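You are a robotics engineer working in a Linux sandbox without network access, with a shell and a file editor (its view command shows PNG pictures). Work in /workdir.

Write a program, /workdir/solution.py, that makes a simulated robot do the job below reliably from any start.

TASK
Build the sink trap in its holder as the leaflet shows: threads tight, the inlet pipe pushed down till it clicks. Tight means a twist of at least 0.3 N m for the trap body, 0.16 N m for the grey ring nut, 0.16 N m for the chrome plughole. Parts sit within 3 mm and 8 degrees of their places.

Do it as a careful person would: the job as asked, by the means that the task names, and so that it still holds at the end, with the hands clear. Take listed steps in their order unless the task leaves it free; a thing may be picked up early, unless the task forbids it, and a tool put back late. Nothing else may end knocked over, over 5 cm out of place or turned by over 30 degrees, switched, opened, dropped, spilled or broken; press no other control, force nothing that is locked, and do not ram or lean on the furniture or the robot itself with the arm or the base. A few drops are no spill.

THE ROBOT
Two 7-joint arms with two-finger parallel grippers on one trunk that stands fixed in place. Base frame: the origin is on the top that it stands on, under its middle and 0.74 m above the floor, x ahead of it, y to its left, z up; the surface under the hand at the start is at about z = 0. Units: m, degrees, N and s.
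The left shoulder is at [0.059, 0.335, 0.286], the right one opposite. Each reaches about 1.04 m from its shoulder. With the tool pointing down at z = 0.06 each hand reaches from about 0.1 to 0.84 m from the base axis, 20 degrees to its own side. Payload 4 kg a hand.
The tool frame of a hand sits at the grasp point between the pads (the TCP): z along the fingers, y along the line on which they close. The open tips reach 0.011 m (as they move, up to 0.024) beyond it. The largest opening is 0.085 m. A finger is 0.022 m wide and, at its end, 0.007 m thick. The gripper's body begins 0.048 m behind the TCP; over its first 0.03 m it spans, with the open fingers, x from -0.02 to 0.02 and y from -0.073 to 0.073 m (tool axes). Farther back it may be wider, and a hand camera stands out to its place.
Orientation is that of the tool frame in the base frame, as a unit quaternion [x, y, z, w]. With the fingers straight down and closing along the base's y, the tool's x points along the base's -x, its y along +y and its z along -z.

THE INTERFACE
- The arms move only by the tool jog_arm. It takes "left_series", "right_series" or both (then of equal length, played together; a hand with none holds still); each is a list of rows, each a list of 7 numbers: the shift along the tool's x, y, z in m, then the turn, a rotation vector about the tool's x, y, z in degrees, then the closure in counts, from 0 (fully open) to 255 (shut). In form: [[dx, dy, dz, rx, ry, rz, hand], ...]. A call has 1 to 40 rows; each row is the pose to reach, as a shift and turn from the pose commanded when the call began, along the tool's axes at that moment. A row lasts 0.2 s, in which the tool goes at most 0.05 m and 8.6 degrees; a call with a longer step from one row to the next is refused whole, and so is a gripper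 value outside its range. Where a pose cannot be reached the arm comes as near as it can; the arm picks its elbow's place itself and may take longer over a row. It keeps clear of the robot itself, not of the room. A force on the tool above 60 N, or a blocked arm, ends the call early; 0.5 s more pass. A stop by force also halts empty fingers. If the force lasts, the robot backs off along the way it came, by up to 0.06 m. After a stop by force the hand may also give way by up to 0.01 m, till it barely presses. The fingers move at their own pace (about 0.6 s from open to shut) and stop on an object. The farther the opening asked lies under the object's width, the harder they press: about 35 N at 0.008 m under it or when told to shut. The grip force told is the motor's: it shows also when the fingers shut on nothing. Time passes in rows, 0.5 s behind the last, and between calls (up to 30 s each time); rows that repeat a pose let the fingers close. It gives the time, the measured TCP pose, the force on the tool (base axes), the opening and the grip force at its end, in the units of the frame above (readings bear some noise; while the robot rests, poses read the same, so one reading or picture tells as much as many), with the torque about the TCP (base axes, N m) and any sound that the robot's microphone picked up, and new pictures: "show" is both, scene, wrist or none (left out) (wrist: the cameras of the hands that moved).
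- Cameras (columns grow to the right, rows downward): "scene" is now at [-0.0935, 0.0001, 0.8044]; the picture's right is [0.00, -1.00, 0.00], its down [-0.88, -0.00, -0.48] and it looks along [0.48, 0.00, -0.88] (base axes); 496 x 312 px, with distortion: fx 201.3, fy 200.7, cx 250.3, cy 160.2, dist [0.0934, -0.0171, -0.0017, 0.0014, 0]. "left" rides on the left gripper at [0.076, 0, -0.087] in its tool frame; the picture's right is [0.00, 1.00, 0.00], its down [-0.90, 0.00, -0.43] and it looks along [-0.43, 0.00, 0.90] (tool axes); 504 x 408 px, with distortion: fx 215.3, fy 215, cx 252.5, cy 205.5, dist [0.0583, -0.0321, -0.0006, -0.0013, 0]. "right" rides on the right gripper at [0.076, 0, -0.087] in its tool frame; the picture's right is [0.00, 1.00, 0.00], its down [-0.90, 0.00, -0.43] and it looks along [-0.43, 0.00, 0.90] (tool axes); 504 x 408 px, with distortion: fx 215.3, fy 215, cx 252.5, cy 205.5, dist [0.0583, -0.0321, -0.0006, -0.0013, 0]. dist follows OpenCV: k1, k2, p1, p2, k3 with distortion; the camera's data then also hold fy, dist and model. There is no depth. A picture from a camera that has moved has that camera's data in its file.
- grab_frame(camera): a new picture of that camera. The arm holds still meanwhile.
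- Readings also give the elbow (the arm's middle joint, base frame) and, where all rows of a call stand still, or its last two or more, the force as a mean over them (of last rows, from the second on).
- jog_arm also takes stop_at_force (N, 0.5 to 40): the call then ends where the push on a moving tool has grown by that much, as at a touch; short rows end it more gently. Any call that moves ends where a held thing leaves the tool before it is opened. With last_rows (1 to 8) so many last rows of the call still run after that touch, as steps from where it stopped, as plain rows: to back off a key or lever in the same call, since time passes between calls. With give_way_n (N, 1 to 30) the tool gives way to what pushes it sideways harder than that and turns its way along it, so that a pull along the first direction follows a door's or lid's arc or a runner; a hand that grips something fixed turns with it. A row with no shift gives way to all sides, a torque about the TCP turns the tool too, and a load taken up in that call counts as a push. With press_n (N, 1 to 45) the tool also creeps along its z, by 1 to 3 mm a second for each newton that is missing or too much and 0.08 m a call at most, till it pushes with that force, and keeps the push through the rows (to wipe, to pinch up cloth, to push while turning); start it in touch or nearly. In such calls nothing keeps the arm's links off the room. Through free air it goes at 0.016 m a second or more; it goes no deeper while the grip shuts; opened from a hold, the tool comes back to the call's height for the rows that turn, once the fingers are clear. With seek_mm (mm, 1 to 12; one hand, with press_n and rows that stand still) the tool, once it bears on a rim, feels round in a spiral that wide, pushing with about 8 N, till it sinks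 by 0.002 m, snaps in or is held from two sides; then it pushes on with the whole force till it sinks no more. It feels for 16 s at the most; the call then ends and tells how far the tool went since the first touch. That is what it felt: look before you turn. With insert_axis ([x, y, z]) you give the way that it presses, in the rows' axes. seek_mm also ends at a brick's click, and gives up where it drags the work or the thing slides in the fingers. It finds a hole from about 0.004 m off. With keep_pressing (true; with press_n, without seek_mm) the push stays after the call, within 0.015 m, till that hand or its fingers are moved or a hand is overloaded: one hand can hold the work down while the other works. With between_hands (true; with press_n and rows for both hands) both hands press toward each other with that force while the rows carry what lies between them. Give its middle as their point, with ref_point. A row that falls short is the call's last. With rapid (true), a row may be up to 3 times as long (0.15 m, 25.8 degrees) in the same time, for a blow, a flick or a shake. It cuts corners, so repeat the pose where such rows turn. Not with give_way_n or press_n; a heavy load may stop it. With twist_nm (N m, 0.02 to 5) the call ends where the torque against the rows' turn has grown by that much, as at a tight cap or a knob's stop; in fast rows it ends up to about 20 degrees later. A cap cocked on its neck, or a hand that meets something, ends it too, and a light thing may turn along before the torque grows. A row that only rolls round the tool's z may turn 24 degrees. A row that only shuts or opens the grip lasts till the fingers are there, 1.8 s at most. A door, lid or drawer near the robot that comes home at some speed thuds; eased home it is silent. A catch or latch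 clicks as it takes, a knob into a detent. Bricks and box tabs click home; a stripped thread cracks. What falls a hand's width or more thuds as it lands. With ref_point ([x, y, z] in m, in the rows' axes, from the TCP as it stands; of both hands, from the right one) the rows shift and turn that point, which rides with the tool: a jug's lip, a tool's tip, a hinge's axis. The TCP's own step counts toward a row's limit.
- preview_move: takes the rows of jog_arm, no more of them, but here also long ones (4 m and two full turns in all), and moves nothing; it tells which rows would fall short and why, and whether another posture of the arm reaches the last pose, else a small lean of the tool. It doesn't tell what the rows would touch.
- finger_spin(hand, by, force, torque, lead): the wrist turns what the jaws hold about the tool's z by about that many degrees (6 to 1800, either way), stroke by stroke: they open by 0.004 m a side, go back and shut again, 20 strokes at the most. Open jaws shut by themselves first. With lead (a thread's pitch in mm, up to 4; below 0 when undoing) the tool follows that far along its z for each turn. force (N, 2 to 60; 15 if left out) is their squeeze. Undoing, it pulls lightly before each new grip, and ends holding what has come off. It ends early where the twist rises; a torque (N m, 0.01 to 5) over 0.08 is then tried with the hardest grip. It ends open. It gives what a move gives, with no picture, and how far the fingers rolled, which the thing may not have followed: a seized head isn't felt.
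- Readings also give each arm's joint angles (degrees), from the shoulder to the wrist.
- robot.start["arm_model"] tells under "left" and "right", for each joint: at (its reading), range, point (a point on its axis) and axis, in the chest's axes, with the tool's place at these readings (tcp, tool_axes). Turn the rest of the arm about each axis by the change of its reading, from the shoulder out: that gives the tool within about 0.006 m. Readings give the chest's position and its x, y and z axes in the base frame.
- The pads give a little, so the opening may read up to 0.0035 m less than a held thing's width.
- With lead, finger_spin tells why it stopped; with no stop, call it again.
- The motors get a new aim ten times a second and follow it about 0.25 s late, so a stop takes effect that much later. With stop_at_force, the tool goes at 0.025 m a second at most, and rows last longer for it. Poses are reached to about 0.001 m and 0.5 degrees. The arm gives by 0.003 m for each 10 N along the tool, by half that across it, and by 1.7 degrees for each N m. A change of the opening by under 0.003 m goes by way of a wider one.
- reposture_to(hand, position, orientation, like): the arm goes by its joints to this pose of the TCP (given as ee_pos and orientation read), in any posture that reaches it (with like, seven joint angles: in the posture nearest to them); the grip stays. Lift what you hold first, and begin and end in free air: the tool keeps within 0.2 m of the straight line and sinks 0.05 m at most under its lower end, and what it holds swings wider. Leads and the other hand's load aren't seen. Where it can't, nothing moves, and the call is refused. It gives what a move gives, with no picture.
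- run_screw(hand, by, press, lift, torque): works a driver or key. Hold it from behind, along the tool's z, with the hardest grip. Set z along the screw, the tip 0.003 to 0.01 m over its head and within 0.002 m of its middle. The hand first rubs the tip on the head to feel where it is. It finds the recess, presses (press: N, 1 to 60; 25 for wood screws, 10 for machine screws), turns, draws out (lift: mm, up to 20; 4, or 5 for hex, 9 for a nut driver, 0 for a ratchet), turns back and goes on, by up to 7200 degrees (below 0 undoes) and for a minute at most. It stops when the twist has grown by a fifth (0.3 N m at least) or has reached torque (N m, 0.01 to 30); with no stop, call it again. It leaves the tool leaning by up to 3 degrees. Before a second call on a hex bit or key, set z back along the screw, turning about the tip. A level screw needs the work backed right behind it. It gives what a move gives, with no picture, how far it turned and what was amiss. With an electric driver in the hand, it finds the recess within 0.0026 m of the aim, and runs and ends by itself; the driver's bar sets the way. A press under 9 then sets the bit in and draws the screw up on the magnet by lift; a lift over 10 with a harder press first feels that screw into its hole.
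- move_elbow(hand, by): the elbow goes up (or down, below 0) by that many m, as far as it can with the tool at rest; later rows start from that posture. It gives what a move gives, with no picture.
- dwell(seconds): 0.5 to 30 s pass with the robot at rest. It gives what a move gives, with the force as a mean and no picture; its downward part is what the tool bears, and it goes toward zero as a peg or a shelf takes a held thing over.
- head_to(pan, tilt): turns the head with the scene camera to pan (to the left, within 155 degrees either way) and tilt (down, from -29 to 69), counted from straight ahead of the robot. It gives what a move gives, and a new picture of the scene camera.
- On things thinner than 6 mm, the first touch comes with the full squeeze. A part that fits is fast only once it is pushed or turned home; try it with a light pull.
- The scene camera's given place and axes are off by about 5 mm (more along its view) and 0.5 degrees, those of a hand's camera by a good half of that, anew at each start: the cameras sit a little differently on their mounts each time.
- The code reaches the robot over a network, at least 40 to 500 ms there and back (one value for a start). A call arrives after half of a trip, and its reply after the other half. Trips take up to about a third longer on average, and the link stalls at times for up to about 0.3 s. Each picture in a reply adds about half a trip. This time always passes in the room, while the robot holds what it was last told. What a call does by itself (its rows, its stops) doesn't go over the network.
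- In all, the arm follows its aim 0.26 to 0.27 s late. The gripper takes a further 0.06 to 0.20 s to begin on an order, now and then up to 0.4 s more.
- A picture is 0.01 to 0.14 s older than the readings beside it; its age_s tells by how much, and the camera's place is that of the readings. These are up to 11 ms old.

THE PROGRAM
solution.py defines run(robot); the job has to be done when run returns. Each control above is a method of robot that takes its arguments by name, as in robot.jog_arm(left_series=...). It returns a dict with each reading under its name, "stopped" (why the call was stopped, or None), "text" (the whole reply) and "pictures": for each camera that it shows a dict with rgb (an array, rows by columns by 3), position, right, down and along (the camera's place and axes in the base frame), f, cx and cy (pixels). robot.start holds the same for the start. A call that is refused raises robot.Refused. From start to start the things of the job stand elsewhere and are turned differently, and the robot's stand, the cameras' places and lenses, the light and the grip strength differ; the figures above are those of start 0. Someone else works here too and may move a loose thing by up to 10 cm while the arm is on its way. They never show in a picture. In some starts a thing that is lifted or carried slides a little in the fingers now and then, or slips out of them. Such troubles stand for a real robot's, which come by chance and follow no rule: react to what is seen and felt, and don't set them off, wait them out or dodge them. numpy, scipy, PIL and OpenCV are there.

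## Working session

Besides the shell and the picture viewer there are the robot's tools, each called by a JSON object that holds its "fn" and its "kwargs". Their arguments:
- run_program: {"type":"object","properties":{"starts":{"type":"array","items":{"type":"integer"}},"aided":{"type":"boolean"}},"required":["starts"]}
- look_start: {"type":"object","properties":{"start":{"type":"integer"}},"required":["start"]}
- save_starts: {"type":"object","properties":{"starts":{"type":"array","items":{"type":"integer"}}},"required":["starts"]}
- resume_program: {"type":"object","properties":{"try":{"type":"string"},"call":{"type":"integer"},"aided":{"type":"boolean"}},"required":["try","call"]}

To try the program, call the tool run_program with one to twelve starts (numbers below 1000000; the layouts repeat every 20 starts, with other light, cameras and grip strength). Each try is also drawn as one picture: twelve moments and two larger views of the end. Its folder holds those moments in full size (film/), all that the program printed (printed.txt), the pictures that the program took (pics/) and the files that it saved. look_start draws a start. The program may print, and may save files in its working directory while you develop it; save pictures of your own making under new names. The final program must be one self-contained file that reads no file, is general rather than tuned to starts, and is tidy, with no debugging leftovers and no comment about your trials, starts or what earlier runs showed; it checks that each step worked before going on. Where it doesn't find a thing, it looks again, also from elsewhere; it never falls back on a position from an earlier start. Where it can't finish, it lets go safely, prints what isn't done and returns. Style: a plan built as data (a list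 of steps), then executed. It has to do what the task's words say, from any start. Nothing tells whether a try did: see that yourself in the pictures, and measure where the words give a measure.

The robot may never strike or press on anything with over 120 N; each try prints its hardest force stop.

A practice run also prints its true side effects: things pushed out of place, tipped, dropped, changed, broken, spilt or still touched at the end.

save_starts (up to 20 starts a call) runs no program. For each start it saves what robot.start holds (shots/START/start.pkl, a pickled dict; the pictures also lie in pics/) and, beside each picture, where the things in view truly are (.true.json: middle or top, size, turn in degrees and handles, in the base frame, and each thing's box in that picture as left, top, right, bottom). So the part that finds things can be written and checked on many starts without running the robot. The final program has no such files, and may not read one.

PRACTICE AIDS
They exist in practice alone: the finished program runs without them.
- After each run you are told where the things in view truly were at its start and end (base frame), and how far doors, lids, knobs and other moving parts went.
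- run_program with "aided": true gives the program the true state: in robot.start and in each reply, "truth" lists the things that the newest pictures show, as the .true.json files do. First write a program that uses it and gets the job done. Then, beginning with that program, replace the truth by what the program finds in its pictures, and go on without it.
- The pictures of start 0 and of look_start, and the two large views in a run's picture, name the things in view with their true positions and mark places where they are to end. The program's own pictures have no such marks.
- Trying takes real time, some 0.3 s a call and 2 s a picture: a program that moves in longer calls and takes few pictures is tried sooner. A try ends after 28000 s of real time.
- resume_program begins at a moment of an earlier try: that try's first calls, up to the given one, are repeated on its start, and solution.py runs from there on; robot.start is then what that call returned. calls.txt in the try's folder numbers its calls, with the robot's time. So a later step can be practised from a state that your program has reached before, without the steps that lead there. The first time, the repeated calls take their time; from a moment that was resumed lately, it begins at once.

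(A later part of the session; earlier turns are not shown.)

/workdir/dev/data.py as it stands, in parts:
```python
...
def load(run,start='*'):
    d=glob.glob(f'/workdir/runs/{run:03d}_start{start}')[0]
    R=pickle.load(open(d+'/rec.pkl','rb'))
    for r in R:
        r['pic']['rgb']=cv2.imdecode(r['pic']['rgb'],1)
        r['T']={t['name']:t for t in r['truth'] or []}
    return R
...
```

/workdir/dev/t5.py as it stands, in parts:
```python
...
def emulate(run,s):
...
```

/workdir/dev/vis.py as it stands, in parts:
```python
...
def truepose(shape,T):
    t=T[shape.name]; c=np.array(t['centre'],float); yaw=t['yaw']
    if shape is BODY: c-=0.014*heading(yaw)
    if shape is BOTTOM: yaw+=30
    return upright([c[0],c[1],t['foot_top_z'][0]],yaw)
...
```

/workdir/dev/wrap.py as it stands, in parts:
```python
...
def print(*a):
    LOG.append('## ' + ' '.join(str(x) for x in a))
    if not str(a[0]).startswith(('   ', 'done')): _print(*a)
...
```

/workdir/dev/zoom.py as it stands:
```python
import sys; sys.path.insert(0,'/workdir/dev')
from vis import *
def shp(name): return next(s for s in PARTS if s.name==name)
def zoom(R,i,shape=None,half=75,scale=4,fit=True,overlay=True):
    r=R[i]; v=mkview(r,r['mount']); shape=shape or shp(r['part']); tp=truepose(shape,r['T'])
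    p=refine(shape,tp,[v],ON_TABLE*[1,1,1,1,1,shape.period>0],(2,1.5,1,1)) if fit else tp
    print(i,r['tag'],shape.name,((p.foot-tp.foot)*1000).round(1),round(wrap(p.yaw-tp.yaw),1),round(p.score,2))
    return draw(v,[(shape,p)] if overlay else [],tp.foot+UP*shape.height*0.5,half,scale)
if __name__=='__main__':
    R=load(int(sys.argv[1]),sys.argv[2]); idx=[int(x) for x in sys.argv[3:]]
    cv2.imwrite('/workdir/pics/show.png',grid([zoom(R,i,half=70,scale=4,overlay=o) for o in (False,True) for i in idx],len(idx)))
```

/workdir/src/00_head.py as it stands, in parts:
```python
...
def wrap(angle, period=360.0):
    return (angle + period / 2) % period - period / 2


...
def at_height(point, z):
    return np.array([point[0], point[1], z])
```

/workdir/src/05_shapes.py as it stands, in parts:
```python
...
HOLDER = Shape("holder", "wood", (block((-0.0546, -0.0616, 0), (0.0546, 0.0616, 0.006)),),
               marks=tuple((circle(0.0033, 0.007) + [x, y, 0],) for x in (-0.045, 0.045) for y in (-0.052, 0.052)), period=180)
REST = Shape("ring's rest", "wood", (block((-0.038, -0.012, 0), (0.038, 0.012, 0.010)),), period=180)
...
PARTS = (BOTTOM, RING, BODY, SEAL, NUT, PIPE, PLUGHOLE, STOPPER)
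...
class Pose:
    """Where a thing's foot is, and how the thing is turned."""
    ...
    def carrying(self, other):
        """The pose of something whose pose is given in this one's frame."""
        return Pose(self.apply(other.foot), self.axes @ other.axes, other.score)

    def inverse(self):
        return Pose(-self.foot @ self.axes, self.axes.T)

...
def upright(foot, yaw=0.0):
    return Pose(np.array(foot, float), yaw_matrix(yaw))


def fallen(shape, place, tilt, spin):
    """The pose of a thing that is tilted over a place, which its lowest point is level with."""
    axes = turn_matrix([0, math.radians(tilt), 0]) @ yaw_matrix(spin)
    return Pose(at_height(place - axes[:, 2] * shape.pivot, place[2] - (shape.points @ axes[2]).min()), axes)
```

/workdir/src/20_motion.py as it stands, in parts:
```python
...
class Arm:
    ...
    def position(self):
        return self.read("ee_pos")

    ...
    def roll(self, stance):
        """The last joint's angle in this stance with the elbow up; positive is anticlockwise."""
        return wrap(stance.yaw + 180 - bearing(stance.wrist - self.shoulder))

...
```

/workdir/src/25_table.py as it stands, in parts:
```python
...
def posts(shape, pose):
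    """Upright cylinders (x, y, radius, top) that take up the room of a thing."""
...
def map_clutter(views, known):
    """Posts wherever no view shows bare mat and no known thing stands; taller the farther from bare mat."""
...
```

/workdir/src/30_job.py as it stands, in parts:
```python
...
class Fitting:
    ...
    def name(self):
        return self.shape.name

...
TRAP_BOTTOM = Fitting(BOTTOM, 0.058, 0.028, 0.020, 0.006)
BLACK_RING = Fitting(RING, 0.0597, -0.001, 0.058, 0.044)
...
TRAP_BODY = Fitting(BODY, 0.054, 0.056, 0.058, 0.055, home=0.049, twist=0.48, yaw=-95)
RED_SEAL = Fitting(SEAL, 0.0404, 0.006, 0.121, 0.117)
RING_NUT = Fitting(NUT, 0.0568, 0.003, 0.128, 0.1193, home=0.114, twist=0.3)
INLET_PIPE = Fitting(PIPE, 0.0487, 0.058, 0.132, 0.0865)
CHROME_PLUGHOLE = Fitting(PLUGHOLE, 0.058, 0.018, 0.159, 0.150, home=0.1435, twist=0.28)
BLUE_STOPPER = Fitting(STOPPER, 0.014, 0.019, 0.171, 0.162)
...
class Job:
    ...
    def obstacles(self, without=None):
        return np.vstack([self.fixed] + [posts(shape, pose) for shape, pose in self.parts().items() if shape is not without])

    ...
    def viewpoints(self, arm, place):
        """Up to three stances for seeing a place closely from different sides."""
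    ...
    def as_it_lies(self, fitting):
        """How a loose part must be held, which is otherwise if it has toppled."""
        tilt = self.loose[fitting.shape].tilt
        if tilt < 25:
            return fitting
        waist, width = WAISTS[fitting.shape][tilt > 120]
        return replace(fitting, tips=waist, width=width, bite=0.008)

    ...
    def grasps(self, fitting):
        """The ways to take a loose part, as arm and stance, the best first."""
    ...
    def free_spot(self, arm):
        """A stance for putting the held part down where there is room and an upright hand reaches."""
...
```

View /workdir/pics/show.png

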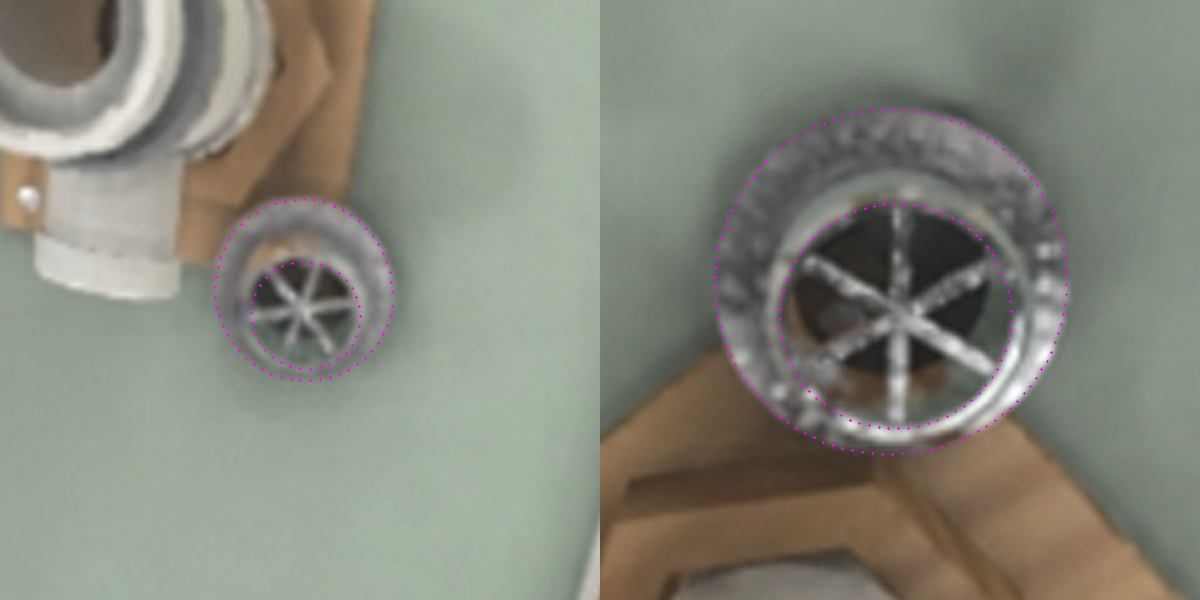

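```bash
cd /workdir && cat > dev/t9.py <<'EOF'
import sys,time; sys.path.insert(0,'/workdir/dev')
from t5 import *
class Fake:
    class Refused(Exception): pass
    def __init__(s,rd): s.start=rd
    def preview_move(s,**k): return {'text':'every row is in reach'}
def mkjob(run,s):
    R=load(run,s); vs,T,hs=emulate(run,s)
    job=Job(Fake(R[12]['read']))
    job.holder={a:upright(hs[a.name].foot,wrap(hs[a.name].yaw,180)) for a in job.arms}
    job.loose={sh:truepose(sh,T) for sh in PARTS}
    job.fixed=posts(HOLDER,job.holder[job.left])
    t=T['seal rest']; job.fixed=np.vstack([job.fixed,posts(REST,upright([*t['centre'][:2],0],t['yaw']))])
    job.fixed=np.vstack([job.fixed,map_clutter(vs,job.obstacles())])
    return job
FITS=[TRAP_BOTTOM,BLACK_RING,TRAP_BODY,RED_SEAL,RING_NUT,INLET_PIPE,CHROME_PLUGHOLE,BLUE_STOPPER]
if __name__=='__main__':
  for run,s in ((32,21),(32,25)):
    job=mkjob(run,s)
    for f in FITS:
        keep=job.loose[f.shape]; o=[]
        for tilt in (0,90,180):
            if tilt: job.loose[f.shape]=fallen(f.shape,at_height(keep.foot,0),tilt,79)
            g=job.as_it_lies(f); t=time.time(); W=job.grasps(g)
            if not W: o.append('NONE'); continue
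            arm,st=W[0]; txt=f"{len(W)} {arm.name[0]} r{arm.roll(st):.0f} p{st.pitch}"
            if tilt:
                pose=job.loose.pop(f.shape); job.held=g; job.grip=Pose(st.position,st.axes).inverse().carrying(pose)
                try: p=job.free_spot(arm); txt+=f" -> {p.position.round(2)} r{arm.roll(p):.0f} p{p.pitch:.0f}"
                except Trouble as e: txt+=' NOROOM'
            o.append(txt+f" {time.time()-t:.1f}s")
        job.loose.pop(f.shape,None)
        print(f.name[-8:],' | '.join(o),[len(job.viewpoints(a,at_height(keep.foot,0))) for a in job.arms])
        job.loose[f.shape]=keep
EOF
python dev/t9.py
```

```text
p bottom 179 l r1 p0 0.6s | 22 l r14 p30 -> [ 0.43 -0.24  0.04] r-21 p-60 3.2s | 178 l r-40 p30 -> [ 0.44 -0.25  0.04] r-22 p-70 4.0s [3, 3]
ing ring 96 r r7 p0 0.6s | 38 l r36 p30 -> [ 0.43 -0.26  0.02] r-19 p-60 2.9s | 101 r r5 p30 -> [ 0.48 -0.38  0.03] r-106 p-70 2.9s [3, 3]
rap body 217 l r-49 p0 0.9s | 53 l r47 p30 -> [ 0.43 -0.23  0.07] r-21 p-60 3.5s | 220 l r41 p30 -> [ 0.43 -0.26  0.04] r-20 p-70 2.8s [3, 3]
red seal 191 l r-22 p0 0.8s | 24 l r28 p0 -> [ 0.43 -0.26  0.02] r-20 p-70 2.7s | 196 l r-56 p30 -> [ 0.43 -0.25  0.02] r-21 p-70 2.6s [3, 3]
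ring nut 193 l r1 p0 0.4s | 50 r r-42 p30 -> [ 0.48 -0.39  0.02] r-82 p-60 2.1s | 196 l r-60 p30 -> [ 0.43 -0.26  0.03] r-20 p-70 2.4s [3, 3]
let pipe 198 l r3 p0 0.4s | 31 r r-20 p30 -> [ 0.48 -0.39  0.07] r-82 p-60 2.0s | 200 r r39 p30 -> [ 0.48 -0.39  0.02] r-85 p-70 2.2s [3, 3]
plughole 179 r r24 p0 0.6s | 23 r r-26 p0 -> [ 0.48 -0.39  0.03] r-103 p-70 2.0s | 187 r r57 p30 -> [ 0.48 -0.39  0.03] r-104 p-70 2.4s [3, 3]
 stopper 112 l r40 p0 0.4s | 18 r r-28 p15 -> [ 0.48 -0.38  0.02] r-105 p-70 1.8s | 67 r r65 p30 -> [ 0.48 -0.39  0.03] r-104 p-70 2.1s [3, 3]
p bottom 125 l r2 p0 0.4s | 24 r r-23 p30 -> [ 0.48 -0.41  0.04] r-77 p-60 1.8s | 129 r r0 p30 -> [ 0.46 -0.43  0.03] r-116 p-70 1.8s [3, 3]
ing ring 116 l r-15 p0 0.5s | 44 l r32 p30 -> [0.45 0.06 0.02] r51 p-60 1.7s | 118 l r-11 p30 -> [0.44 0.06 0.03] r72 p-70 1.9s [3, 3]
rap body 164 l r-52 p0 0.4s | 19 l r15 p15 -> [0.45 0.06 0.07] r69 p-70 2.2s | 166 l r59 p30 -> [0.46 0.06 0.03] r-70 p-70 2.6s [3, 1]
red seal 222 l r2 p0 0.4s | 53 l r52 p30 -> [ 0.21 -0.06  0.02] r-80 p-60 2.1s | 222 l r60 p30 -> [ 0.19 -0.06  0.02] r-93 p-70 2.3s [3, 3]
ring nut 199 r r16 p0 0.6s | 24 l r43 p0 -> [0.45 0.   0.02] r84 p-70 1.6s | 201 l r-62 p30 -> [0.45 0.01 0.03] r42 p-70 2.2s [3, 3]
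let pipe 194 r r-1 p0 0.4s | 15 r r-14 p30 -> [ 0.48 -0.41  0.07] r-78 p-60 1.7s | 194 r r-50 p30 -> [ 0.48 -0.42  0.02] r-100 p-70 2.0s [3, 3]
plughole 88 r r3 p0 0.3s | 9 r r15 p30 -> [ 0.48 -0.41  0.03] r-77 p-60 1.8s | 88 r r42 p30 -> [ 0.48 -0.4   0.03] r81 p-70 1.7s [0, 3]
 stopper 113 r r-1 p0 0.3s | 9 r r-1 p30 -> [ 0.48 -0.41  0.02] r-78 p-60 1.8s | 104 r r-42 p30 -> [ 0.46 -0.42  0.02] r-117 p-70 1.9s [0, 3]
```

{"fn": "run_program", "kwargs": {"starts": [20,25], "aided": true}}

```text
start 20: the program ran to its end; ended at 3078 s after 1360 calls; force stops 0; side effects: none; picture: runs/033_start20/film.png
truly, at the start (base frame, m): trap bottom middle [0.401, 0.115, 0.026], turned -4.0 degrees; black sealing ring middle [0.26, 0.038, 0.012], turned -116.0 degrees; red seal middle [0.243, 0.147, 0.006], turned -42.0 degrees; blue stopper middle [0.349, -0.192, 0.014], turned 151.0 degrees; trap body middle [0.488, 0.224, 0.036], turned -7.0 degrees; grey ring nut middle [0.272, -0.132, 0.009], turned -175.0 degrees; inlet pipe middle [0.179, -0.251, 0.036], turned 103.0 degrees; chrome plughole middle [0.268, -0.226, 0.014], turned -169.0 degrees; trap leaflet middle [0.593, -0.127, 0.133], turned -93.0 degrees; cross handle middle [0.368, 0.54, 0.142], turned -90.0 degrees; brass tap head middle [0.368, 0.54, 0.111], turned -90.0 degrees; red scrap tray middle [0.298, 0.36, 0.009], turned -90.0 degrees; tap leaflet middle [0.631, 0.52, 0.133], turned -90.0 degrees; seal rest middle [0.26, 0.038, 0.005], turned -116.0 degrees
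truly, at the end (base frame, m):

start 25: the program ran to its end; ended at 2557 s after 1148 calls; force stops 0; side effects: none; picture: runs/033_start25/film.png
truly, at the start (base frame, m): trap bottom middle [0.231, -0.194, 0.026], turned 131.0 degrees; black sealing ring middle [0.333, 0.064, 0.012], turned -57.0 degrees; red seal middle [0.18, -0.027, 0.006], turned -55.0 degrees; blue stopper middle [0.388, -0.328, 0.014], turned 23.0 degrees; trap body middle [0.455, 0.193, 0.036], turned -77.0 degrees; grey ring nut middle [0.472, -0.053, 0.009], turned 127.0 degrees; inlet pipe middle [0.383, -0.212, 0.036], turned -19.0 degrees; chrome plughole middle [0.349, -0.456, 0.014], turned -111.0 degrees; seal rest middle [0.333, 0.064, 0.005], turned -57.0 degrees; trap leaflet middle [0.632, -0.14, 0.133], turned -91.0 degrees; red scrap tray middle [0.298, 0.26, 0.009], turned -90.0 degrees; pale dowel middle [0.258, -0.668, 0.049], turned -90.0 degrees; cross handle middle [0.368, 0.44, 0.142], turned -90.0 degrees; brass tap head middle [0.368, 0.44, 0.111], turned -90.0 degrees; pale dowel middle [0.208, -0.668, 0.049], turned -90.0 degrees; dark peg middle [0.258, -0.718, 0.065], turned -90.0 degrees
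truly, at the end (base frame, m): trap bottom middle [0.211, 0.07, 0.026], turned -130.0 degrees; black sealing ring middle [0.253, -0.068, 0.002], turned -25.0 degrees; red seal middle [0.179, -0.027, 0.006], turned -55.0 degrees; blue stopper middle [0.388, -0.328, 0.014], turned 23.0 degrees; trap body middle [0.488, 0.15, 0.036], turned 19.0 degrees; grey ring nut middle [0.462, -0.024, 0.009], turned -162.0 degrees; inlet pipe middle [0.486, -0.422, 0.036], turned -159.0 degrees; chrome plughole middle [0.461, 0.279, 0.014], turned 97.0 degrees; cross handle middle [0.368, 0.44, 0.142], turned -90.0 degrees; dark peg middle [0.258, -0.718, 0.065], turned -90.0 degrees; pale dowel middle [0.258, -0.668, 0.049], turned -90.0 degrees; pale dowel middle [0.208, -0.668, 0.049], turned -90.0 degrees; pale dowel middle [0.158, -0.668, 0.049], turned -90.0 degrees; pale dowel middle [0.208, -0.718, 0.049], turned -90.0 degrees; brass tap head middle [0.368, 0.44, 0.111], turned -90.0 degrees; pale dowel middle [0.158, -0.718, 0.049], turned -90.0 degrees
```

```bash
cd /workdir && grep -h -E "^##|left the tool|heard" runs/033_start25/log.txt | grep -v fallen | sed -E 's/^## +//; s/black sealing //; s/trap //; s/grey ring //; s/chrome //; s/inlet //; s/blue //; s/red //; s/ t[0-9.]+ p.*J\[[^]]*\]//' | tr -s ' ' | cut -c1-170
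```

```text
holder right [ 0.368 -0.129 0. ] 0.1 0.99
holder left [ 0.3677 -0.1299 0. ] 0.0 0.99
loose [('g ring', 0.92), ('d seal', 0.86), ('topper', 0.75), ('t pipe', 0.67), ('ng nut', 0.66), ('p body', 0.64), ('bottom', 0.6), ('ughole', 0.58)]
done: find the holder and the parts
anyhow pipe 0.0 [(10, 0.07), (38, 0.13), (79, 0.73), (80, 0.75), (80, 0.75), (80, 0.75), (108, 0.21), (168, 0.15), (150, 0.14)]
search pipe [ 0.484 -0.418 0. ] [ 0.504 -0.48 0.021] 80 110 0.75
TRUTH ([0.504, -0.481, 0.021], 81, 5.0)
anyhow pipe 0.0 [(25, 0.11), (38, 0.13), (81, 0.7), (81, 0.69), (81, 0.68), (81, 0.69), (109, 0.2), (159, 0.1), (161, 0.14)]
search pipe [ 0.516 -0.513 0.015] [ 0.504 -0.48 0.022] 81 110 0.7
aside pipe [ 0.474 -0.423 0.07 ] 200 -51 62
anyhow pipe 0.73 [(5, 0.81), (19, 0.81), (20, 0.81), (21, 0.8), (144, 0.16), (163, 0.43), (161, 0.41), (161, 0.2), (164, 0.44)]
search pipe [ 0.486 -0.42 0. ] [ 0.479 -0.426 0.039] 19 43 0.81
TRUTH ([0.486, -0.42, 0.036], 0, -129.0)
anyhow pipe 0.83 [(3, 0.83), (16, 0.83), (15, 0.83), (17, 0.83), (148, 0.23), (161, 0.31), (172, 0.38), (166, 0.23), (159, 0.31)]
search pipe [ 0.47 -0.435 0.005] [ 0.481 -0.426 0.038] 17 53 0.83
anyhow pipe 0.84 [(2, 0.84), (17, 0.84), (18, 0.84), (18, 0.83), (156, 0.35), (158, 0.29), (169, 0.42), (167, 0.23), (158, 0.3)]
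search pipe [ 0.475 -0.435 0.004] [ 0.486 -0.419 0.036] 0 0 0.84
aside pipe [ 0.485 -0.421 0.08 ] 160 0 -9
anyhow pipe 0.74 [(5, 0.82), (19, 0.82), (20, 0.81), (21, 0.79), (150, 0.3), (164, 0.46), (161, 0.41), (164, 0.29), (164, 0.34)]
search pipe [ 0.486 -0.42 0. ] [ 0.478 -0.426 0.039] 19 40 0.82
TRUTH ([0.486, -0.42, 0.036], 0, -139.0)
anyhow pipe 0.83 [(3, 0.84), (16, 0.83), (17, 0.83), (17, 0.83), (156, 0.41), (161, 0.3), (165, 0.27), (168, 0.41), (158, 0.3)]
search pipe [ 0.469 -0.434 0.005] [ 0.486 -0.419 0.036] 0 0 0.83
aside pipe [ 0.485 -0.421 0.079] 160 0 -9
anyhow pipe 0.76 [(4, 0.81), (19, 0.81), (20, 0.8), (20, 0.81), (139, 0.24), (165, 0.4), (161, 0.44), (164, 0.36), (179, 0.42)]
search pipe [ 0.484 -0.42 0. ] [ 0.48 -0.429 0.041] 20 65 0.81
TRUTH ([0.484, -0.421, 0.036], 0, -149.0)
anyhow pipe 0.83 [(3, 0.83), (17, 0.83), (17, 0.82), (17, 0.82), (146, 0.25), (162, 0.3), (165, 0.44), (157, 0.32), (158, 0.31)]
search pipe [ 0.476 -0.439 0.007] [ 0.477 -0.426 0.04 ] 17 42 0.83
anyhow pipe 0.83 [(3, 0.83), (17, 0.83), (18, 0.83), (18, 0.83), (142, 0.25), (165, 0.2), (164, 0.41), (165, 0.18), (157, 0.29)]
search pipe [ 0.469 -0.433 0.005] [ 0.484 -0.42 0.036] 0 0 0.83
aside pipe [ 0.485 -0.421 0.08 ] 160 0 -9
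anyhow body 0.22 [(7, 0.3), (93, 0.09), (110, 0.06), (179, 0.69)]
search body [0.485 0.131 0. ] [0.465 0.148 0.035] 179 111 0.69
TRUTH ([0.464, 0.162, 0.036], 180, 95.0)
anyhow body 0.22 [(5, 0.27), (97, 0.09), (67, 0.04), (179, 0.69)]
search body [0.465 0.146 0.071] [0.465 0.148 0.035] 179 121 0.69
anyhow body 0.22 [(3, 0.29), (109, 0.09), (112, 0.07), (179, 0.69)]
search body [0.464 0.146 0.071] [0.465 0.148 0.035] 179 123 0.69
anyhow body 0.23 [(8, 0.31), (109, 0.08), (72, 0.09), (179, 0.74)]
search body [0.465 0.147 0.071] [0.465 0.148 0.035] 179 130 0.74
anyhow body 0.22 [(5, 0.26), (95, 0.08), (137, 0.15), (179, 0.7)]
search body [0.465 0.146 0.071] [0.465 0.148 0.035] 179 113 0.7
anyhow body 0.22 [(7, 0.26), (96, 0.08), (104, 0.09), (179, 0.68)]
search body [0.465 0.146 0.071] [0.465 0.148 0.035] 179 118 0.68
aside body [0.478 0.154 0.033] 190 -70 70
anyhow body 0.0 [(15, 0.18), (93, 0.52), (93, 0.39), (173, 0.13)]
search body [0.484 0.155 0. ] [0.518 0.177 0.028] 93 25 0.52
TRUTH ([0.513, 0.19, 0.031], 93, 114.0)
aside body [0.507 0.128 0.075] 130 -70 -53
anyhow body 0.23 [(24, 0.43), (94, 0.7), (94, 0.4), (172, 0.36)]
search body [0.484 0.156 0. ] [0.543 0.117 0.026] 94 -68 0.7
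TRUTH ([0.557, 0.123, 0.025], 93, 23.0)
aside body [0.52 0.13 0.074] 180 -70 50
anyhow body 0.2 [(10, 0.33), (93, 0.78), (94, 0.42), (173, 0.33)]
search body [0.485 0.131 0. ] [0.536 0.139 0.028] 93 4 0.78
TRUTH ([0.535, 0.153, 0.026], 93, 95.0)
aside body [0.492 0.118 0.079] 120 -70 -67
anyhow bottom 0.32 [(3, 0.34), (17, 0.33), (76, 0.53), (66, 0.49), (93, 0.48), (114, 0.58), (132, 0.51), (152, 0.51), (176, 0.48)]
search bottom [0.211 0.079 0. ] [0.162 0.191 0.033] 114 107 0.58
TRUTH ([0.161, 0.191, 0.03], 76, -165.0)
anyhow bottom 0.13 [(1, 0.15), (43, 0.15), (49, 0.24), (67, 0.14), (101, 0.46), (100, 0.46), (120, 0.23), (156, 0.27), (164, 0.23)]
search bottom [0.166 0.17 0.043] [0.161 0.191 0.031] 101 -82 0.46
anyhow bottom 0.13 [(2, 0.15), (39, 0.18), (46, 0.14), (71, 0.22), (101, 0.47), (101, 0.47), (136, 0.21), (159, 0.25), (150, 0.25)]
search bottom [0.157 0.217 0.035] [0.161 0.191 0.031] 101 -82 0.47
anyhow bottom 0.14 [(5, 0.14), (38, 0.25), (47, 0.21), (62, 0.26), (76, 0.54), (125, 0.41), (129, 0.33), (168, 0.32), (176, 0.34)]
search bottom [0.157 0.217 0.036] [0.16 0.192 0.031] 76 98 0.54
aside bottom [0.209 0.083 0.043] 290 -70 80
anyhow bottom 0.64 [(0, 0.64), (0, 0.67), (10, 0.26), (94, 0.2), (94, 0.22), (115, 0.22), (134, 0.2), (169, 0.34), (176, 0.41)]
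search bottom [0.207 0.08 0. ] [0.211 0.07 0.026] 0 0 0.64
TRUTH ([0.211, 0.07, 0.026], 0, -130.0)
anyhow plughole 0.42 [(22, 0.16), (25, 0.23), (73, 0.28), (65, 0.19), (83, 0.13), (115, 0.29), (159, 0.27), (165, 0.26), (176, 0.32)]
search plughole [0.435 0.254 0. ] [0.451 0.133 0.014] 0 0 0.42
anyhow plughole 0.15 [(7, 0.15), (62, 0.17), (46, 0.15), (65, 0.11), (100, 0.18), (109, 0.15), (134, 0.19), (161, 0.19), (180, 0.13)]
search plughole [0.435 0.254 0. ] [0.369 0.436 0.029] 134 163 0.19
anyhow plughole 0.16 [(2, 0.18), (68, 0.16), (47, 0.17), (67, 0.2), (90, 0.16), (106, 0.14), (133, 0.19), (158, 0.19), (144, 0.18)]
search plughole [0.435 0.254 0. ] [0.364 0.447 0.024] 67 -77 0.2
anyhow plughole 0.11 [(4, 0.08), (51, 0.24), (65, 0.23), (86, 0.23), (92, 0.23), (110, 0.18), (147, 0.17), (149, 0.28), (152, 0.4)]
search plughole [0.435 0.254 0. ] [0.473 0.144 0.005] 152 93 0.4
anyhow plughole 0.0 [(45, 0.14), (63, 0.14), (60, 0.35), (63, 0.43), (89, 0.18), (99, 0.19), (136, 0.17), (133, 0.09), (168, 0.15)]
search plughole [0.435 0.254 0. ] [0.443 0.34 0.023] 63 97 0.43
TRUTH ([0.443, 0.34, 0.023], 63, 169.0)
aside plughole [0.452 0.273 0.029] 220 -63 93
anyhow plughole 0.78 [(2, 0.77), (2, 0.77), (3, 0.75), (63, 0.36), (91, 0.25), (117, 0.4), (139, 0.47), (175, 0.59), (176, 0.61)]
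search plughole [0.46 0.279 0. ] [0.461 0.279 0.014] 0 0 0.78
TRUTH ([0.461, 0.279, 0.014], 0, 97.0)
anyhow nut 0.0 [(47, 0.12), (54, 0.13), (89, 0.76), (89, 0.72), (89, 0.75), (92, 0.72), (92, 0.48), (134, 0.06), (130, 0.1)]
search nut [0.46 0.004 0. ] [0.471 0.021 0.023] 89 -170 0.76
TRUTH ([0.471, 0.022, 0.029], 90, 100.0)
anyhow body 0.74 [(0, 0.73), (114, 0.09), (80, 0.17), (169, 0.29)]
search body [0.484 0.131 0. ] [0.474 0.145 0.036] 0 0 0.74
anyhow nut 0.0 [(65, 0.08), (73, 0.1), (45, 0.15), (91, 0.65), (91, 0.63), (90, 0.53), (135, 0.14), (134, 0.16), (126, 0.05)]
search nut [0.48 0.023 0.023] [0.471 0.021 0.029] 91 -171 0.65
aside nut [ 0.455 -0.011 0.019] 120 -61 -37
anyhow nut 0.7 [(2, 0.72), (2, 0.72), (3, 0.73), (35, 0.35), (94, 0.0), (127, 0.26), (124, 0.31), (158, 0.28), (173, 0.42)]
search nut [ 0.461 -0.02 0. ] [ 0.462 -0.024 0.009] 0 0 0.7
TRUTH ([0.462, -0.024, 0.009], 0, -162.0)
anyhow stopper 0.89 [(0, 0.89), (2, 0.89), (1, 0.89), (48, 0.38), (89, 0.14), (122, 0.36), (178, 0.89), (178, 0.89), (178, 0.89)]
search stopper [ 0.389 -0.327 0. ] [ 0.388 -0.327 0.009] 178 2 0.89
anyhow stopper 0.89 [(0, 0.9), (1, 0.9), (1, 0.89), (45, 0.44), (88, 0.19), (124, 0.42), (178, 0.9), (178, 0.9), (179, 0.9)]
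search stopper [ 0.39 -0.327 0.023] [ 0.388 -0.327 0.009] 179 -11 0.9
anyhow stopper 0.9 [(1, 0.9), (1, 0.9), (1, 0.89), (47, 0.43), (122, 0.42), (122, 0.39), (179, 0.9), (178, 0.88), (179, 0.89)]
search stopper [ 0.39 -0.327 0.023] [ 0.389 -0.327 0.014] 0 0 0.9
anyhow stopper 0.89 [(1, 0.89), (1, 0.89), (41, 0.42), (47, 0.4), (122, 0.43), (119, 0.4), (179, 0.89), (179, 0.89), (179, 0.89)]
search stopper [ 0.389 -0.327 0. ] [ 0.389 -0.327 0.009] 179 18 0.89
anyhow stopper 0.89 [(1, 0.9), (2, 0.89), (1, 0.89), (47, 0.41), (122, 0.43), (119, 0.4), (175, 0.83), (178, 0.9), (178, 0.9)]
search stopper [ 0.39 -0.326 0.023] [ 0.389 -0.327 0.009] 178 -9 0.9
anyhow stopper 0.9 [(0, 0.9), (1, 0.9), (39, 0.47), (45, 0.42), (125, 0.44), (118, 0.36), (178, 0.9), (179, 0.9), (179, 0.9)]
search stopper [ 0.389 -0.327 0.023] [ 0.388 -0.327 0.009] 179 11 0.9
anyhow stopper 0.89 [(0, 0.89), (2, 0.89), (0, 0.89), (59, 0.35), (77, 0.18), (118, 0.4), (177, 0.88), (178, 0.89), (178, 0.9)]
search stopper [ 0.39 -0.326 0.023] [ 0.389 -0.327 0.009] 178 -6 0.9
anyhow stopper 0.9 [(0, 0.9), (1, 0.9), (1, 0.9), (46, 0.41), (122, 0.44), (120, 0.42), (177, 0.88), (178, 0.9), (178, 0.9)]
search stopper [ 0.39 -0.327 0.023] [ 0.388 -0.327 0.009] 178 -21 0.9
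FAILED the stopper could not be picked up
FAILED there is no room to put the seal down
anyhow ring 0.98 [(0, 0.98), (0, 0.98), (13, 0.46), (39, 0.31)]
search ring [ 0.235 -0.096 0. ] [ 0.253 -0.068 0.001] 0 0 0.98
TRUTH ([0.253, -0.068, 0.002], 180, -25.0)
done: trials
```

```bash
cd /workdir && cat > dev/sum2.sh <<'EOF'
#!/bin/bash
grep -h -E "^##|left the tool|heard|PIC" $1/log.txt | grep -v -E "fallen|anyhow" | awk '/PIC/{p=$NF; next} {print "P" p, $0}' | sed -E 's/## +//; s/black sealing //; s/trap //; s/grey ring //; s/chrome //; s/inlet //; s/blue //; s/red //; s/ t[0-9.]+ p.*J\[[^]]*\]//; s/(search [a-z]+) (\[[^]]*\]|None)/\1/' | tr -s ' ' | cut -c1-130 | paste -sd'|'
EOF
chmod +x dev/sum2.sh; dev/sum2.sh runs/033_start20; du -sh runs/033*
```

```text
P11 holder right [ 0.3689 -0.0303 0. ] 0.2 0.99|P17 holder left [ 0.3685 -0.0299 0. ] 0.2 0.99|P17 loose [('d seal', 0.87), ('g ring', 0.86), ('ughole', 0.77), ('topper', 0.75), ('bottom', 0.62), ('p body', 0.62), ('ng nut', |P17 done: find the holder and the parts|P23 search pipe [ 0.18 -0.251 0.036] 0 0 0.6|P29 search pipe [ 0.18 -0.251 0.036] 0 0 0.61|P35 search pipe [ 0.179 -0.25 0.035] 0 -37 0.65|P41 search pipe [ 0.18 -0.251 0.036] 0 0 0.63|P47 search pipe [ 0.18 -0.251 0.036] 0 0 0.61|P53 search pipe [ 0.18 -0.251 0.036] 0 0 0.63|P59 search pipe [ 0.178 -0.25 0.035] 1 -23 0.65|P65 search pipe [ 0.179 -0.251 0.036] 0 0 0.62|P65 FAILED the pipe could not be picked up|P69 248 trials/trial/topple/release/set_fingers l heard: thud|P74 search body [0.477 0.277 0.036] 179 95 0.63|P74 TRUTH ([0.491, 0.279, 0.036], 180, 9.0)|P82 search body [0.477 0.277 0.036] 179 84 0.68|P90 search body [0.477 0.277 0.036] 179 101 0.69|P98 search body [0.477 0.277 0.036] 179 98 0.66|P106 search body [0.477 0.277 0.035] 179 77 0.65|P114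 search body [0.477 0.277 0.035] 179 60 0.71|P118 aside body [0.453 0.25 0.034] 210 -70 88|P123 search body [0.5 0.262 0.028] 93 18 0.75|P123 TRUTH ([0.504, 0.249, 0.025], 93, -72.0)|P130 search body [0.5 0.262 0.028] 93 18 0.74|P137 search body [0.5 0.262 0.028] 93 18 0.74|P144 search body [0.5 0.262 0.028] 93 18 0.74|P151 search body [0.5 0.262 0.028] 93 18 0.73|P158 search body [0.5 0.262 0.028] 93 18 0.74|P165 search body [0.5 0.262 0.028] 93 18 0.74|P172 search body [0.5 0.262 0.028] 93 18 0.73|P179 search body [0.5 0.262 0.028] 93 18 0.74|P179 FAILED the body could not be picked up|P183 FAILED there is no room to put the bottom down|P187 617 trials/trial/topple/release/set_fingers r heard: thud|P192 search plughole [0.397 0.229 0.014] 0 0 0.74|P192 TRUTH ([0.396, 0.229, 0.014], 0, 157.0)|P201 search nut [ 0.187 -0.06 0.007] 179 31 0.6|P201 TRUTH ([0.186, -0.06, 0.009], 180, -159.0)|P209 search nut [ 0.186 -0.06 0.008] 179 100 0.7|P216 search nut [ 0.186 -0.059 0.008] 178 121 0.67|P224 search nut [ 0.186 -0.06 0.008] 178 116 0.69|P231 search nut [ 0.186 -0.059 0.008] 178 95 0.69|P238 search nut [ 0.186 -0.059 0.008] 178 100 0.69|P245 search nut [ 0.186 -0.06 0.008] 179 -173 0.66|P249 aside nut [ 0.237 -0.088 0.033] 80 -70 -69|P254 search nut [ 0.222 -0.142 0.008] 177 110 0.71|P254 TRUTH ([0.222, -0.143, 0.009], 180, -92.0)|P261 search nut [ 0.223 -0.143 0.008] 179 -99 0.66|P269 search nut [ 0.223 -0.143 0.008] 179 -161 0.64|P276 search nut [ 0.222 -0.143 0.008] 179 -91 0.63|P280 FAILED there is no room to put the nut down|P284 FAILED there is no room to put the stopper down|P288 954 trials/trial/topple/release/set_fingers l heard: thud / hardest press of base, trunk or arm so far: 57 N / stops so far: |P293 search seal [ 0.353 -0.303 0.007] 179 0 0.92|P293 TRUTH None|P297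 aside seal [ 0.427 -0.383 0.025] 120 -70 -102|P302 search seal [ 0.442 -0.405 0.019] 89 -60 0.93|P302 TRUTH None|P306 aside seal [ 0.429 -0.384 0.019] 120 -70 -102|P311 search seal [ 0.433 -0.391 0.007] 171 64 0.69|P311 TRUTH None|P319 search seal [ 0.433 -0.39 0.007] 8 -115 0.69|P327 search seal [ 0.43 -0.39 0.007] 172 58 0.69|P335 search seal [ 0.43 -0.389 0.008] 172 53 0.7|P343 search seal [ 0.43 -0.389 0.008] 172 55 0.7|P351 search seal [ 0.43 -0.389 0.008] 172 60 0.68|P359 search seal [ 0.43 -0.389 0.002] 149 -137 0.72|P366 search seal [ 0.43 -0.389 0.008] 172 61 0.69|P374 search seal [ 0.43 -0.389 0.008] 171 58 0.69|P374 FAILED the seal could not be picked up|P378 1223 trials/trial/topple/release/set_fingers r heard: thud / hardest press of base, trunk or arm so far: 57 N / stops so far:|P383 search ring [0.275 0.017 0.002] 8 -46 0.71|P383 TRUTH None|P390 search ring [0.274 0.019 0.008] 11 -49 0.9|P393 1266 trials/trial/pick/take/set_fingers l hardest press of base, trunk or arm so far: 57 N / stops so far: 1 / stopped in row|P398 search ring [0.265 0.006 0.007] 11 -65 0.87|P401 1291 trials/trial/pick/take/set_fingers l hardest press of base, trunk or arm so far: 57 N / stops so far: 1 / stopped in row|P406 search ring [0.266 0.005 0.007] 11 -58 0.91|P414 search ring [0.27 0.006 0.008] 11 -51 0.91|P418 aside ring [ 0.161 -0.023 0.02 ] 100 7 -5|P423 search ring [ 0.161 -0.02 0.001] 0 0 0.97|P423 TRUTH None|P423 done: trials
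210M	runs/033_start20
189M	runs/033_start25
```

```bash
cd /workdir && L=runs/033_start20/log.txt; n=$(grep -n -m1 "hardest press" $L | cut -d: -f1); sed -n "$((n-9)),$((n+1))p" $L | sed 's#trials/trial/##' | cut -c1-420; echo; grep "free_spot/can_reach" $L | grep -v "every row" | sed 's#trials/trial/##' | cut -c1-260 | awk 'NR%12==1' | head -8; echo; awk '$1>=52 && $1<=66' $L | sed 's#trials/trial/##' | cut -c1-300
```

```text
639 topple/pick/take/sight/look PIC 194
640 topple/pick/take/settle/move r t1583.1 p[0.2729, -0.1217, 0.0601] y-89.8 z[  0.  -28.6] F[0.1, 0.4, -0.6] T[-0.01, 0.01, 0.01] g0.0767/0.0 J[36, 47, -35, 111, 39, 67, -6] 
641 topple/pick/take/move r t1585.4 p[0.2723, -0.1218, 0.0243] y-89.8 z[  0.  -28.6] F[0.0, 0.4, -0.3] T[0.0, -0.02, -0.01] g0.0767/0.1 J[38, 51, -32, 111, 42, 62, -9] 
642 topple/pick/take/sight/look PIC 195
643 topple/pick/take/settle/move r t1586.6 p[0.272, -0.1231, 0.0233] y-89.8 z[  0.  -28.6] F[-0.5, 0.7, -0.4] T[0.02, 0.0, 0.02] g0.0767/0.0 J[38, 51, -32, 111, 42, 62, -9] 
644 topple/pick/take/set_fingers r t1588.3 p[0.272, -0.123, 0.0232] y-89.8 z[  0.  -28.6] F[-0.6, 0.3, 0.8] T[0.02, -0.01, 0.02] g0.0567/35.4 J[38, 51, -32, 111, 42, 62, -9] 
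645 topple/pick/take/look PIC 196
646 topple/free_spot/can_reach every row is in reach
647 topple/carry/glide r t1595.2 p[0.1627, -0.0258, 0.1082] y-60.2 z[-26.7  46.8] F[0.0, 0.2, -0.3] T[0.01, 0.01, -0.03] g0.0567/35.2 J[-37, 108, -81, 140, 78, 33, 33] 
648 topple/move r t1597.4 p[0.1641, -0.0282, 0.1126] y-59.4 z[-28.9  49. ] F[0.6, 0.0, -0.2] T[-0.01, 0.03, 0.01] g0.0567/35.7 J[-45, 120, -77, 134, 60, 37, 60] the right upper arm leant on something, up to 59 N / hardest press of base, trunk or arm so far: 57 N / stops so far: 1 / stopped in row 4 (right hand): the arm was blocked (upper arm on something outside); the commanded pose is now the measured one
649 topple/release/set_fingers r t1598.6 p[0.1641, -0.0283, 0.1125] y-59.4 z[-28.9  49. ] F[0.5, -0.4, -0.5] T[0.03, 0.01, 0.0] g0.0706/0.0 J[-45, 120, -77, 134, 60, 37, 60] hardest press of base, trunk or arm so far: 57 N / stops so far: 1

586 topple/free_spot/can_reach left hand would fall short: row 5, 6, 7, 8 (row 5: joint 1 at its end (1 is at the shoulder); short by 0.002 m and 9.0 degrees; another posture of the arm reaches the last pose)
613 topple/free_spot/can_reach right hand would fall short: row 5, 6, 7, 8, 9, 10, 11 (row 5: joint 4 at its end (1 is at the shoulder); short by 0.013 m and 11.0 degrees; another posture of the arm reaches the last pose)
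910 put_aside/free_spot/can_reach right hand would fall short: row 4, 5, 6, 7, 8, 9 (row 4: joint 1, 4 at its end (1 is at the shoulder); short by 0.01 m and 5.0 degrees; another posture of the arm reaches the last pose)
935 topple/free_spot/can_reach right hand would fall short: row 5, 6, 7, 8 (row 5: joint 1, 7 at its end (1 is at the shoulder); short by 0.002 m and 10.0 degrees; another posture of the arm reaches the last pose)

52 topple/pick/take/approach/travel/move r t122.6 p[0.1914, -0.2475, 0.2984] y-149.9 z[-24.4 -14.6] F[0.2, 0.5, -0.2] T[0.01, 0.0, 0.01] g0.0852/0.1 J[-8, 6, -43, 112, 2, 94, -6] 
53 topple/pick/take/approach/can_reach every row is in reach
54 topple/pick/take/look PIC 18
55 topple/pick/take/move r t124.9 p[0.1879, -0.2451, 0.117] y-150.1 z[-24.6 -14.5] F[-0.5, -0.1, 0.3] T[-0.01, -0.02, -0.01] g0.0691/0.0 J[4, 30, -37, 130, 14, 57, -22] 
56 topple/pick/take/sight/look PIC 19
57 topple/pick/take/settle/move r t126.2 p[0.1898, -0.2455, 0.1173] y-150.1 z[-24.9 -14.4] F[-0.3, 0.4, -0.4] T[0.01, 0.01, -0.02] g0.0691/0.0 J[4, 30, -36, 129, 14, 58, -22] 
58 topple/pick/take/move r t128.6 p[0.1886, -0.2463, 0.0768] y-150.1 z[-25.  -14.5] F[-0.5, -0.2, 0.6] T[-0.06, 0.0, 0.0] g0.0691/0.1 J[7, 36, -33, 131, 18, 50, -26] 
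59 topple/pick/take/sight/look PIC 20
60 topple/pick/search/<lambda>/look_round/rise/move r t131.1 p[0.1886, -0.2446, 0.2988] y-150.1 z[-24.9 -14.4] F[0.5, -0.7, 0.0] T[-0.02, 0.03, 0.0] g0.0691/0.1 J[-5, 6, -40, 112, 1, 94, -6] 
61 topple/pick/search/<lambda>/look_round/travel/move r t133.9 p[0.2907, -0.1772, 0.3014] y144.7 z[0.1 0.2] F[-0.5, 0.1, 0.5] T[-0.01, 0.0, 0.02] g0.0851/0.1 J[-9, -3, -39, 110, -2, 72, -65] 
62 topple/pick/search/<lambda>/look_round/look PIC 21
63 topple/pick/search/<lambda>/look_round/travel/move r t138.8 p[0.2877, -0.1757, 0.3002] y-74.9 z[ 0.3 -0. ] F[1.2, 0.3, 0.3] T[0.04, 0.02, 0.0] g0.0851/0.0 J[0, -3, -32, 110, -2, 72, 74] 
64 topple/pick/search/<lambda>/look_round/look PIC 22
65 topple/pick/search/look_closely/use/park/travel/move r t145.7 p[0.2484, -0.6182, 0.3605] y-150.1 z[ 0.1 -0.1] F[0.7, 0.4, -0.2] T[0.0, 0.02, 0.01] g0.0851/0.0 J[-43, 4, 15, 92, -1, 84, 88] 
66 topple/pick/search/look_closely/use/park r t147.2 p[0.2504, -0.6196, 0.3595] y-150.0 z[ 0.  -0.1] F[0.6, -0.2, 0.4] T[0.0, 0.01, 0.03] g0.0851/0.0 J[-51, 4, 6, 92, 0, 83, 88] 
```

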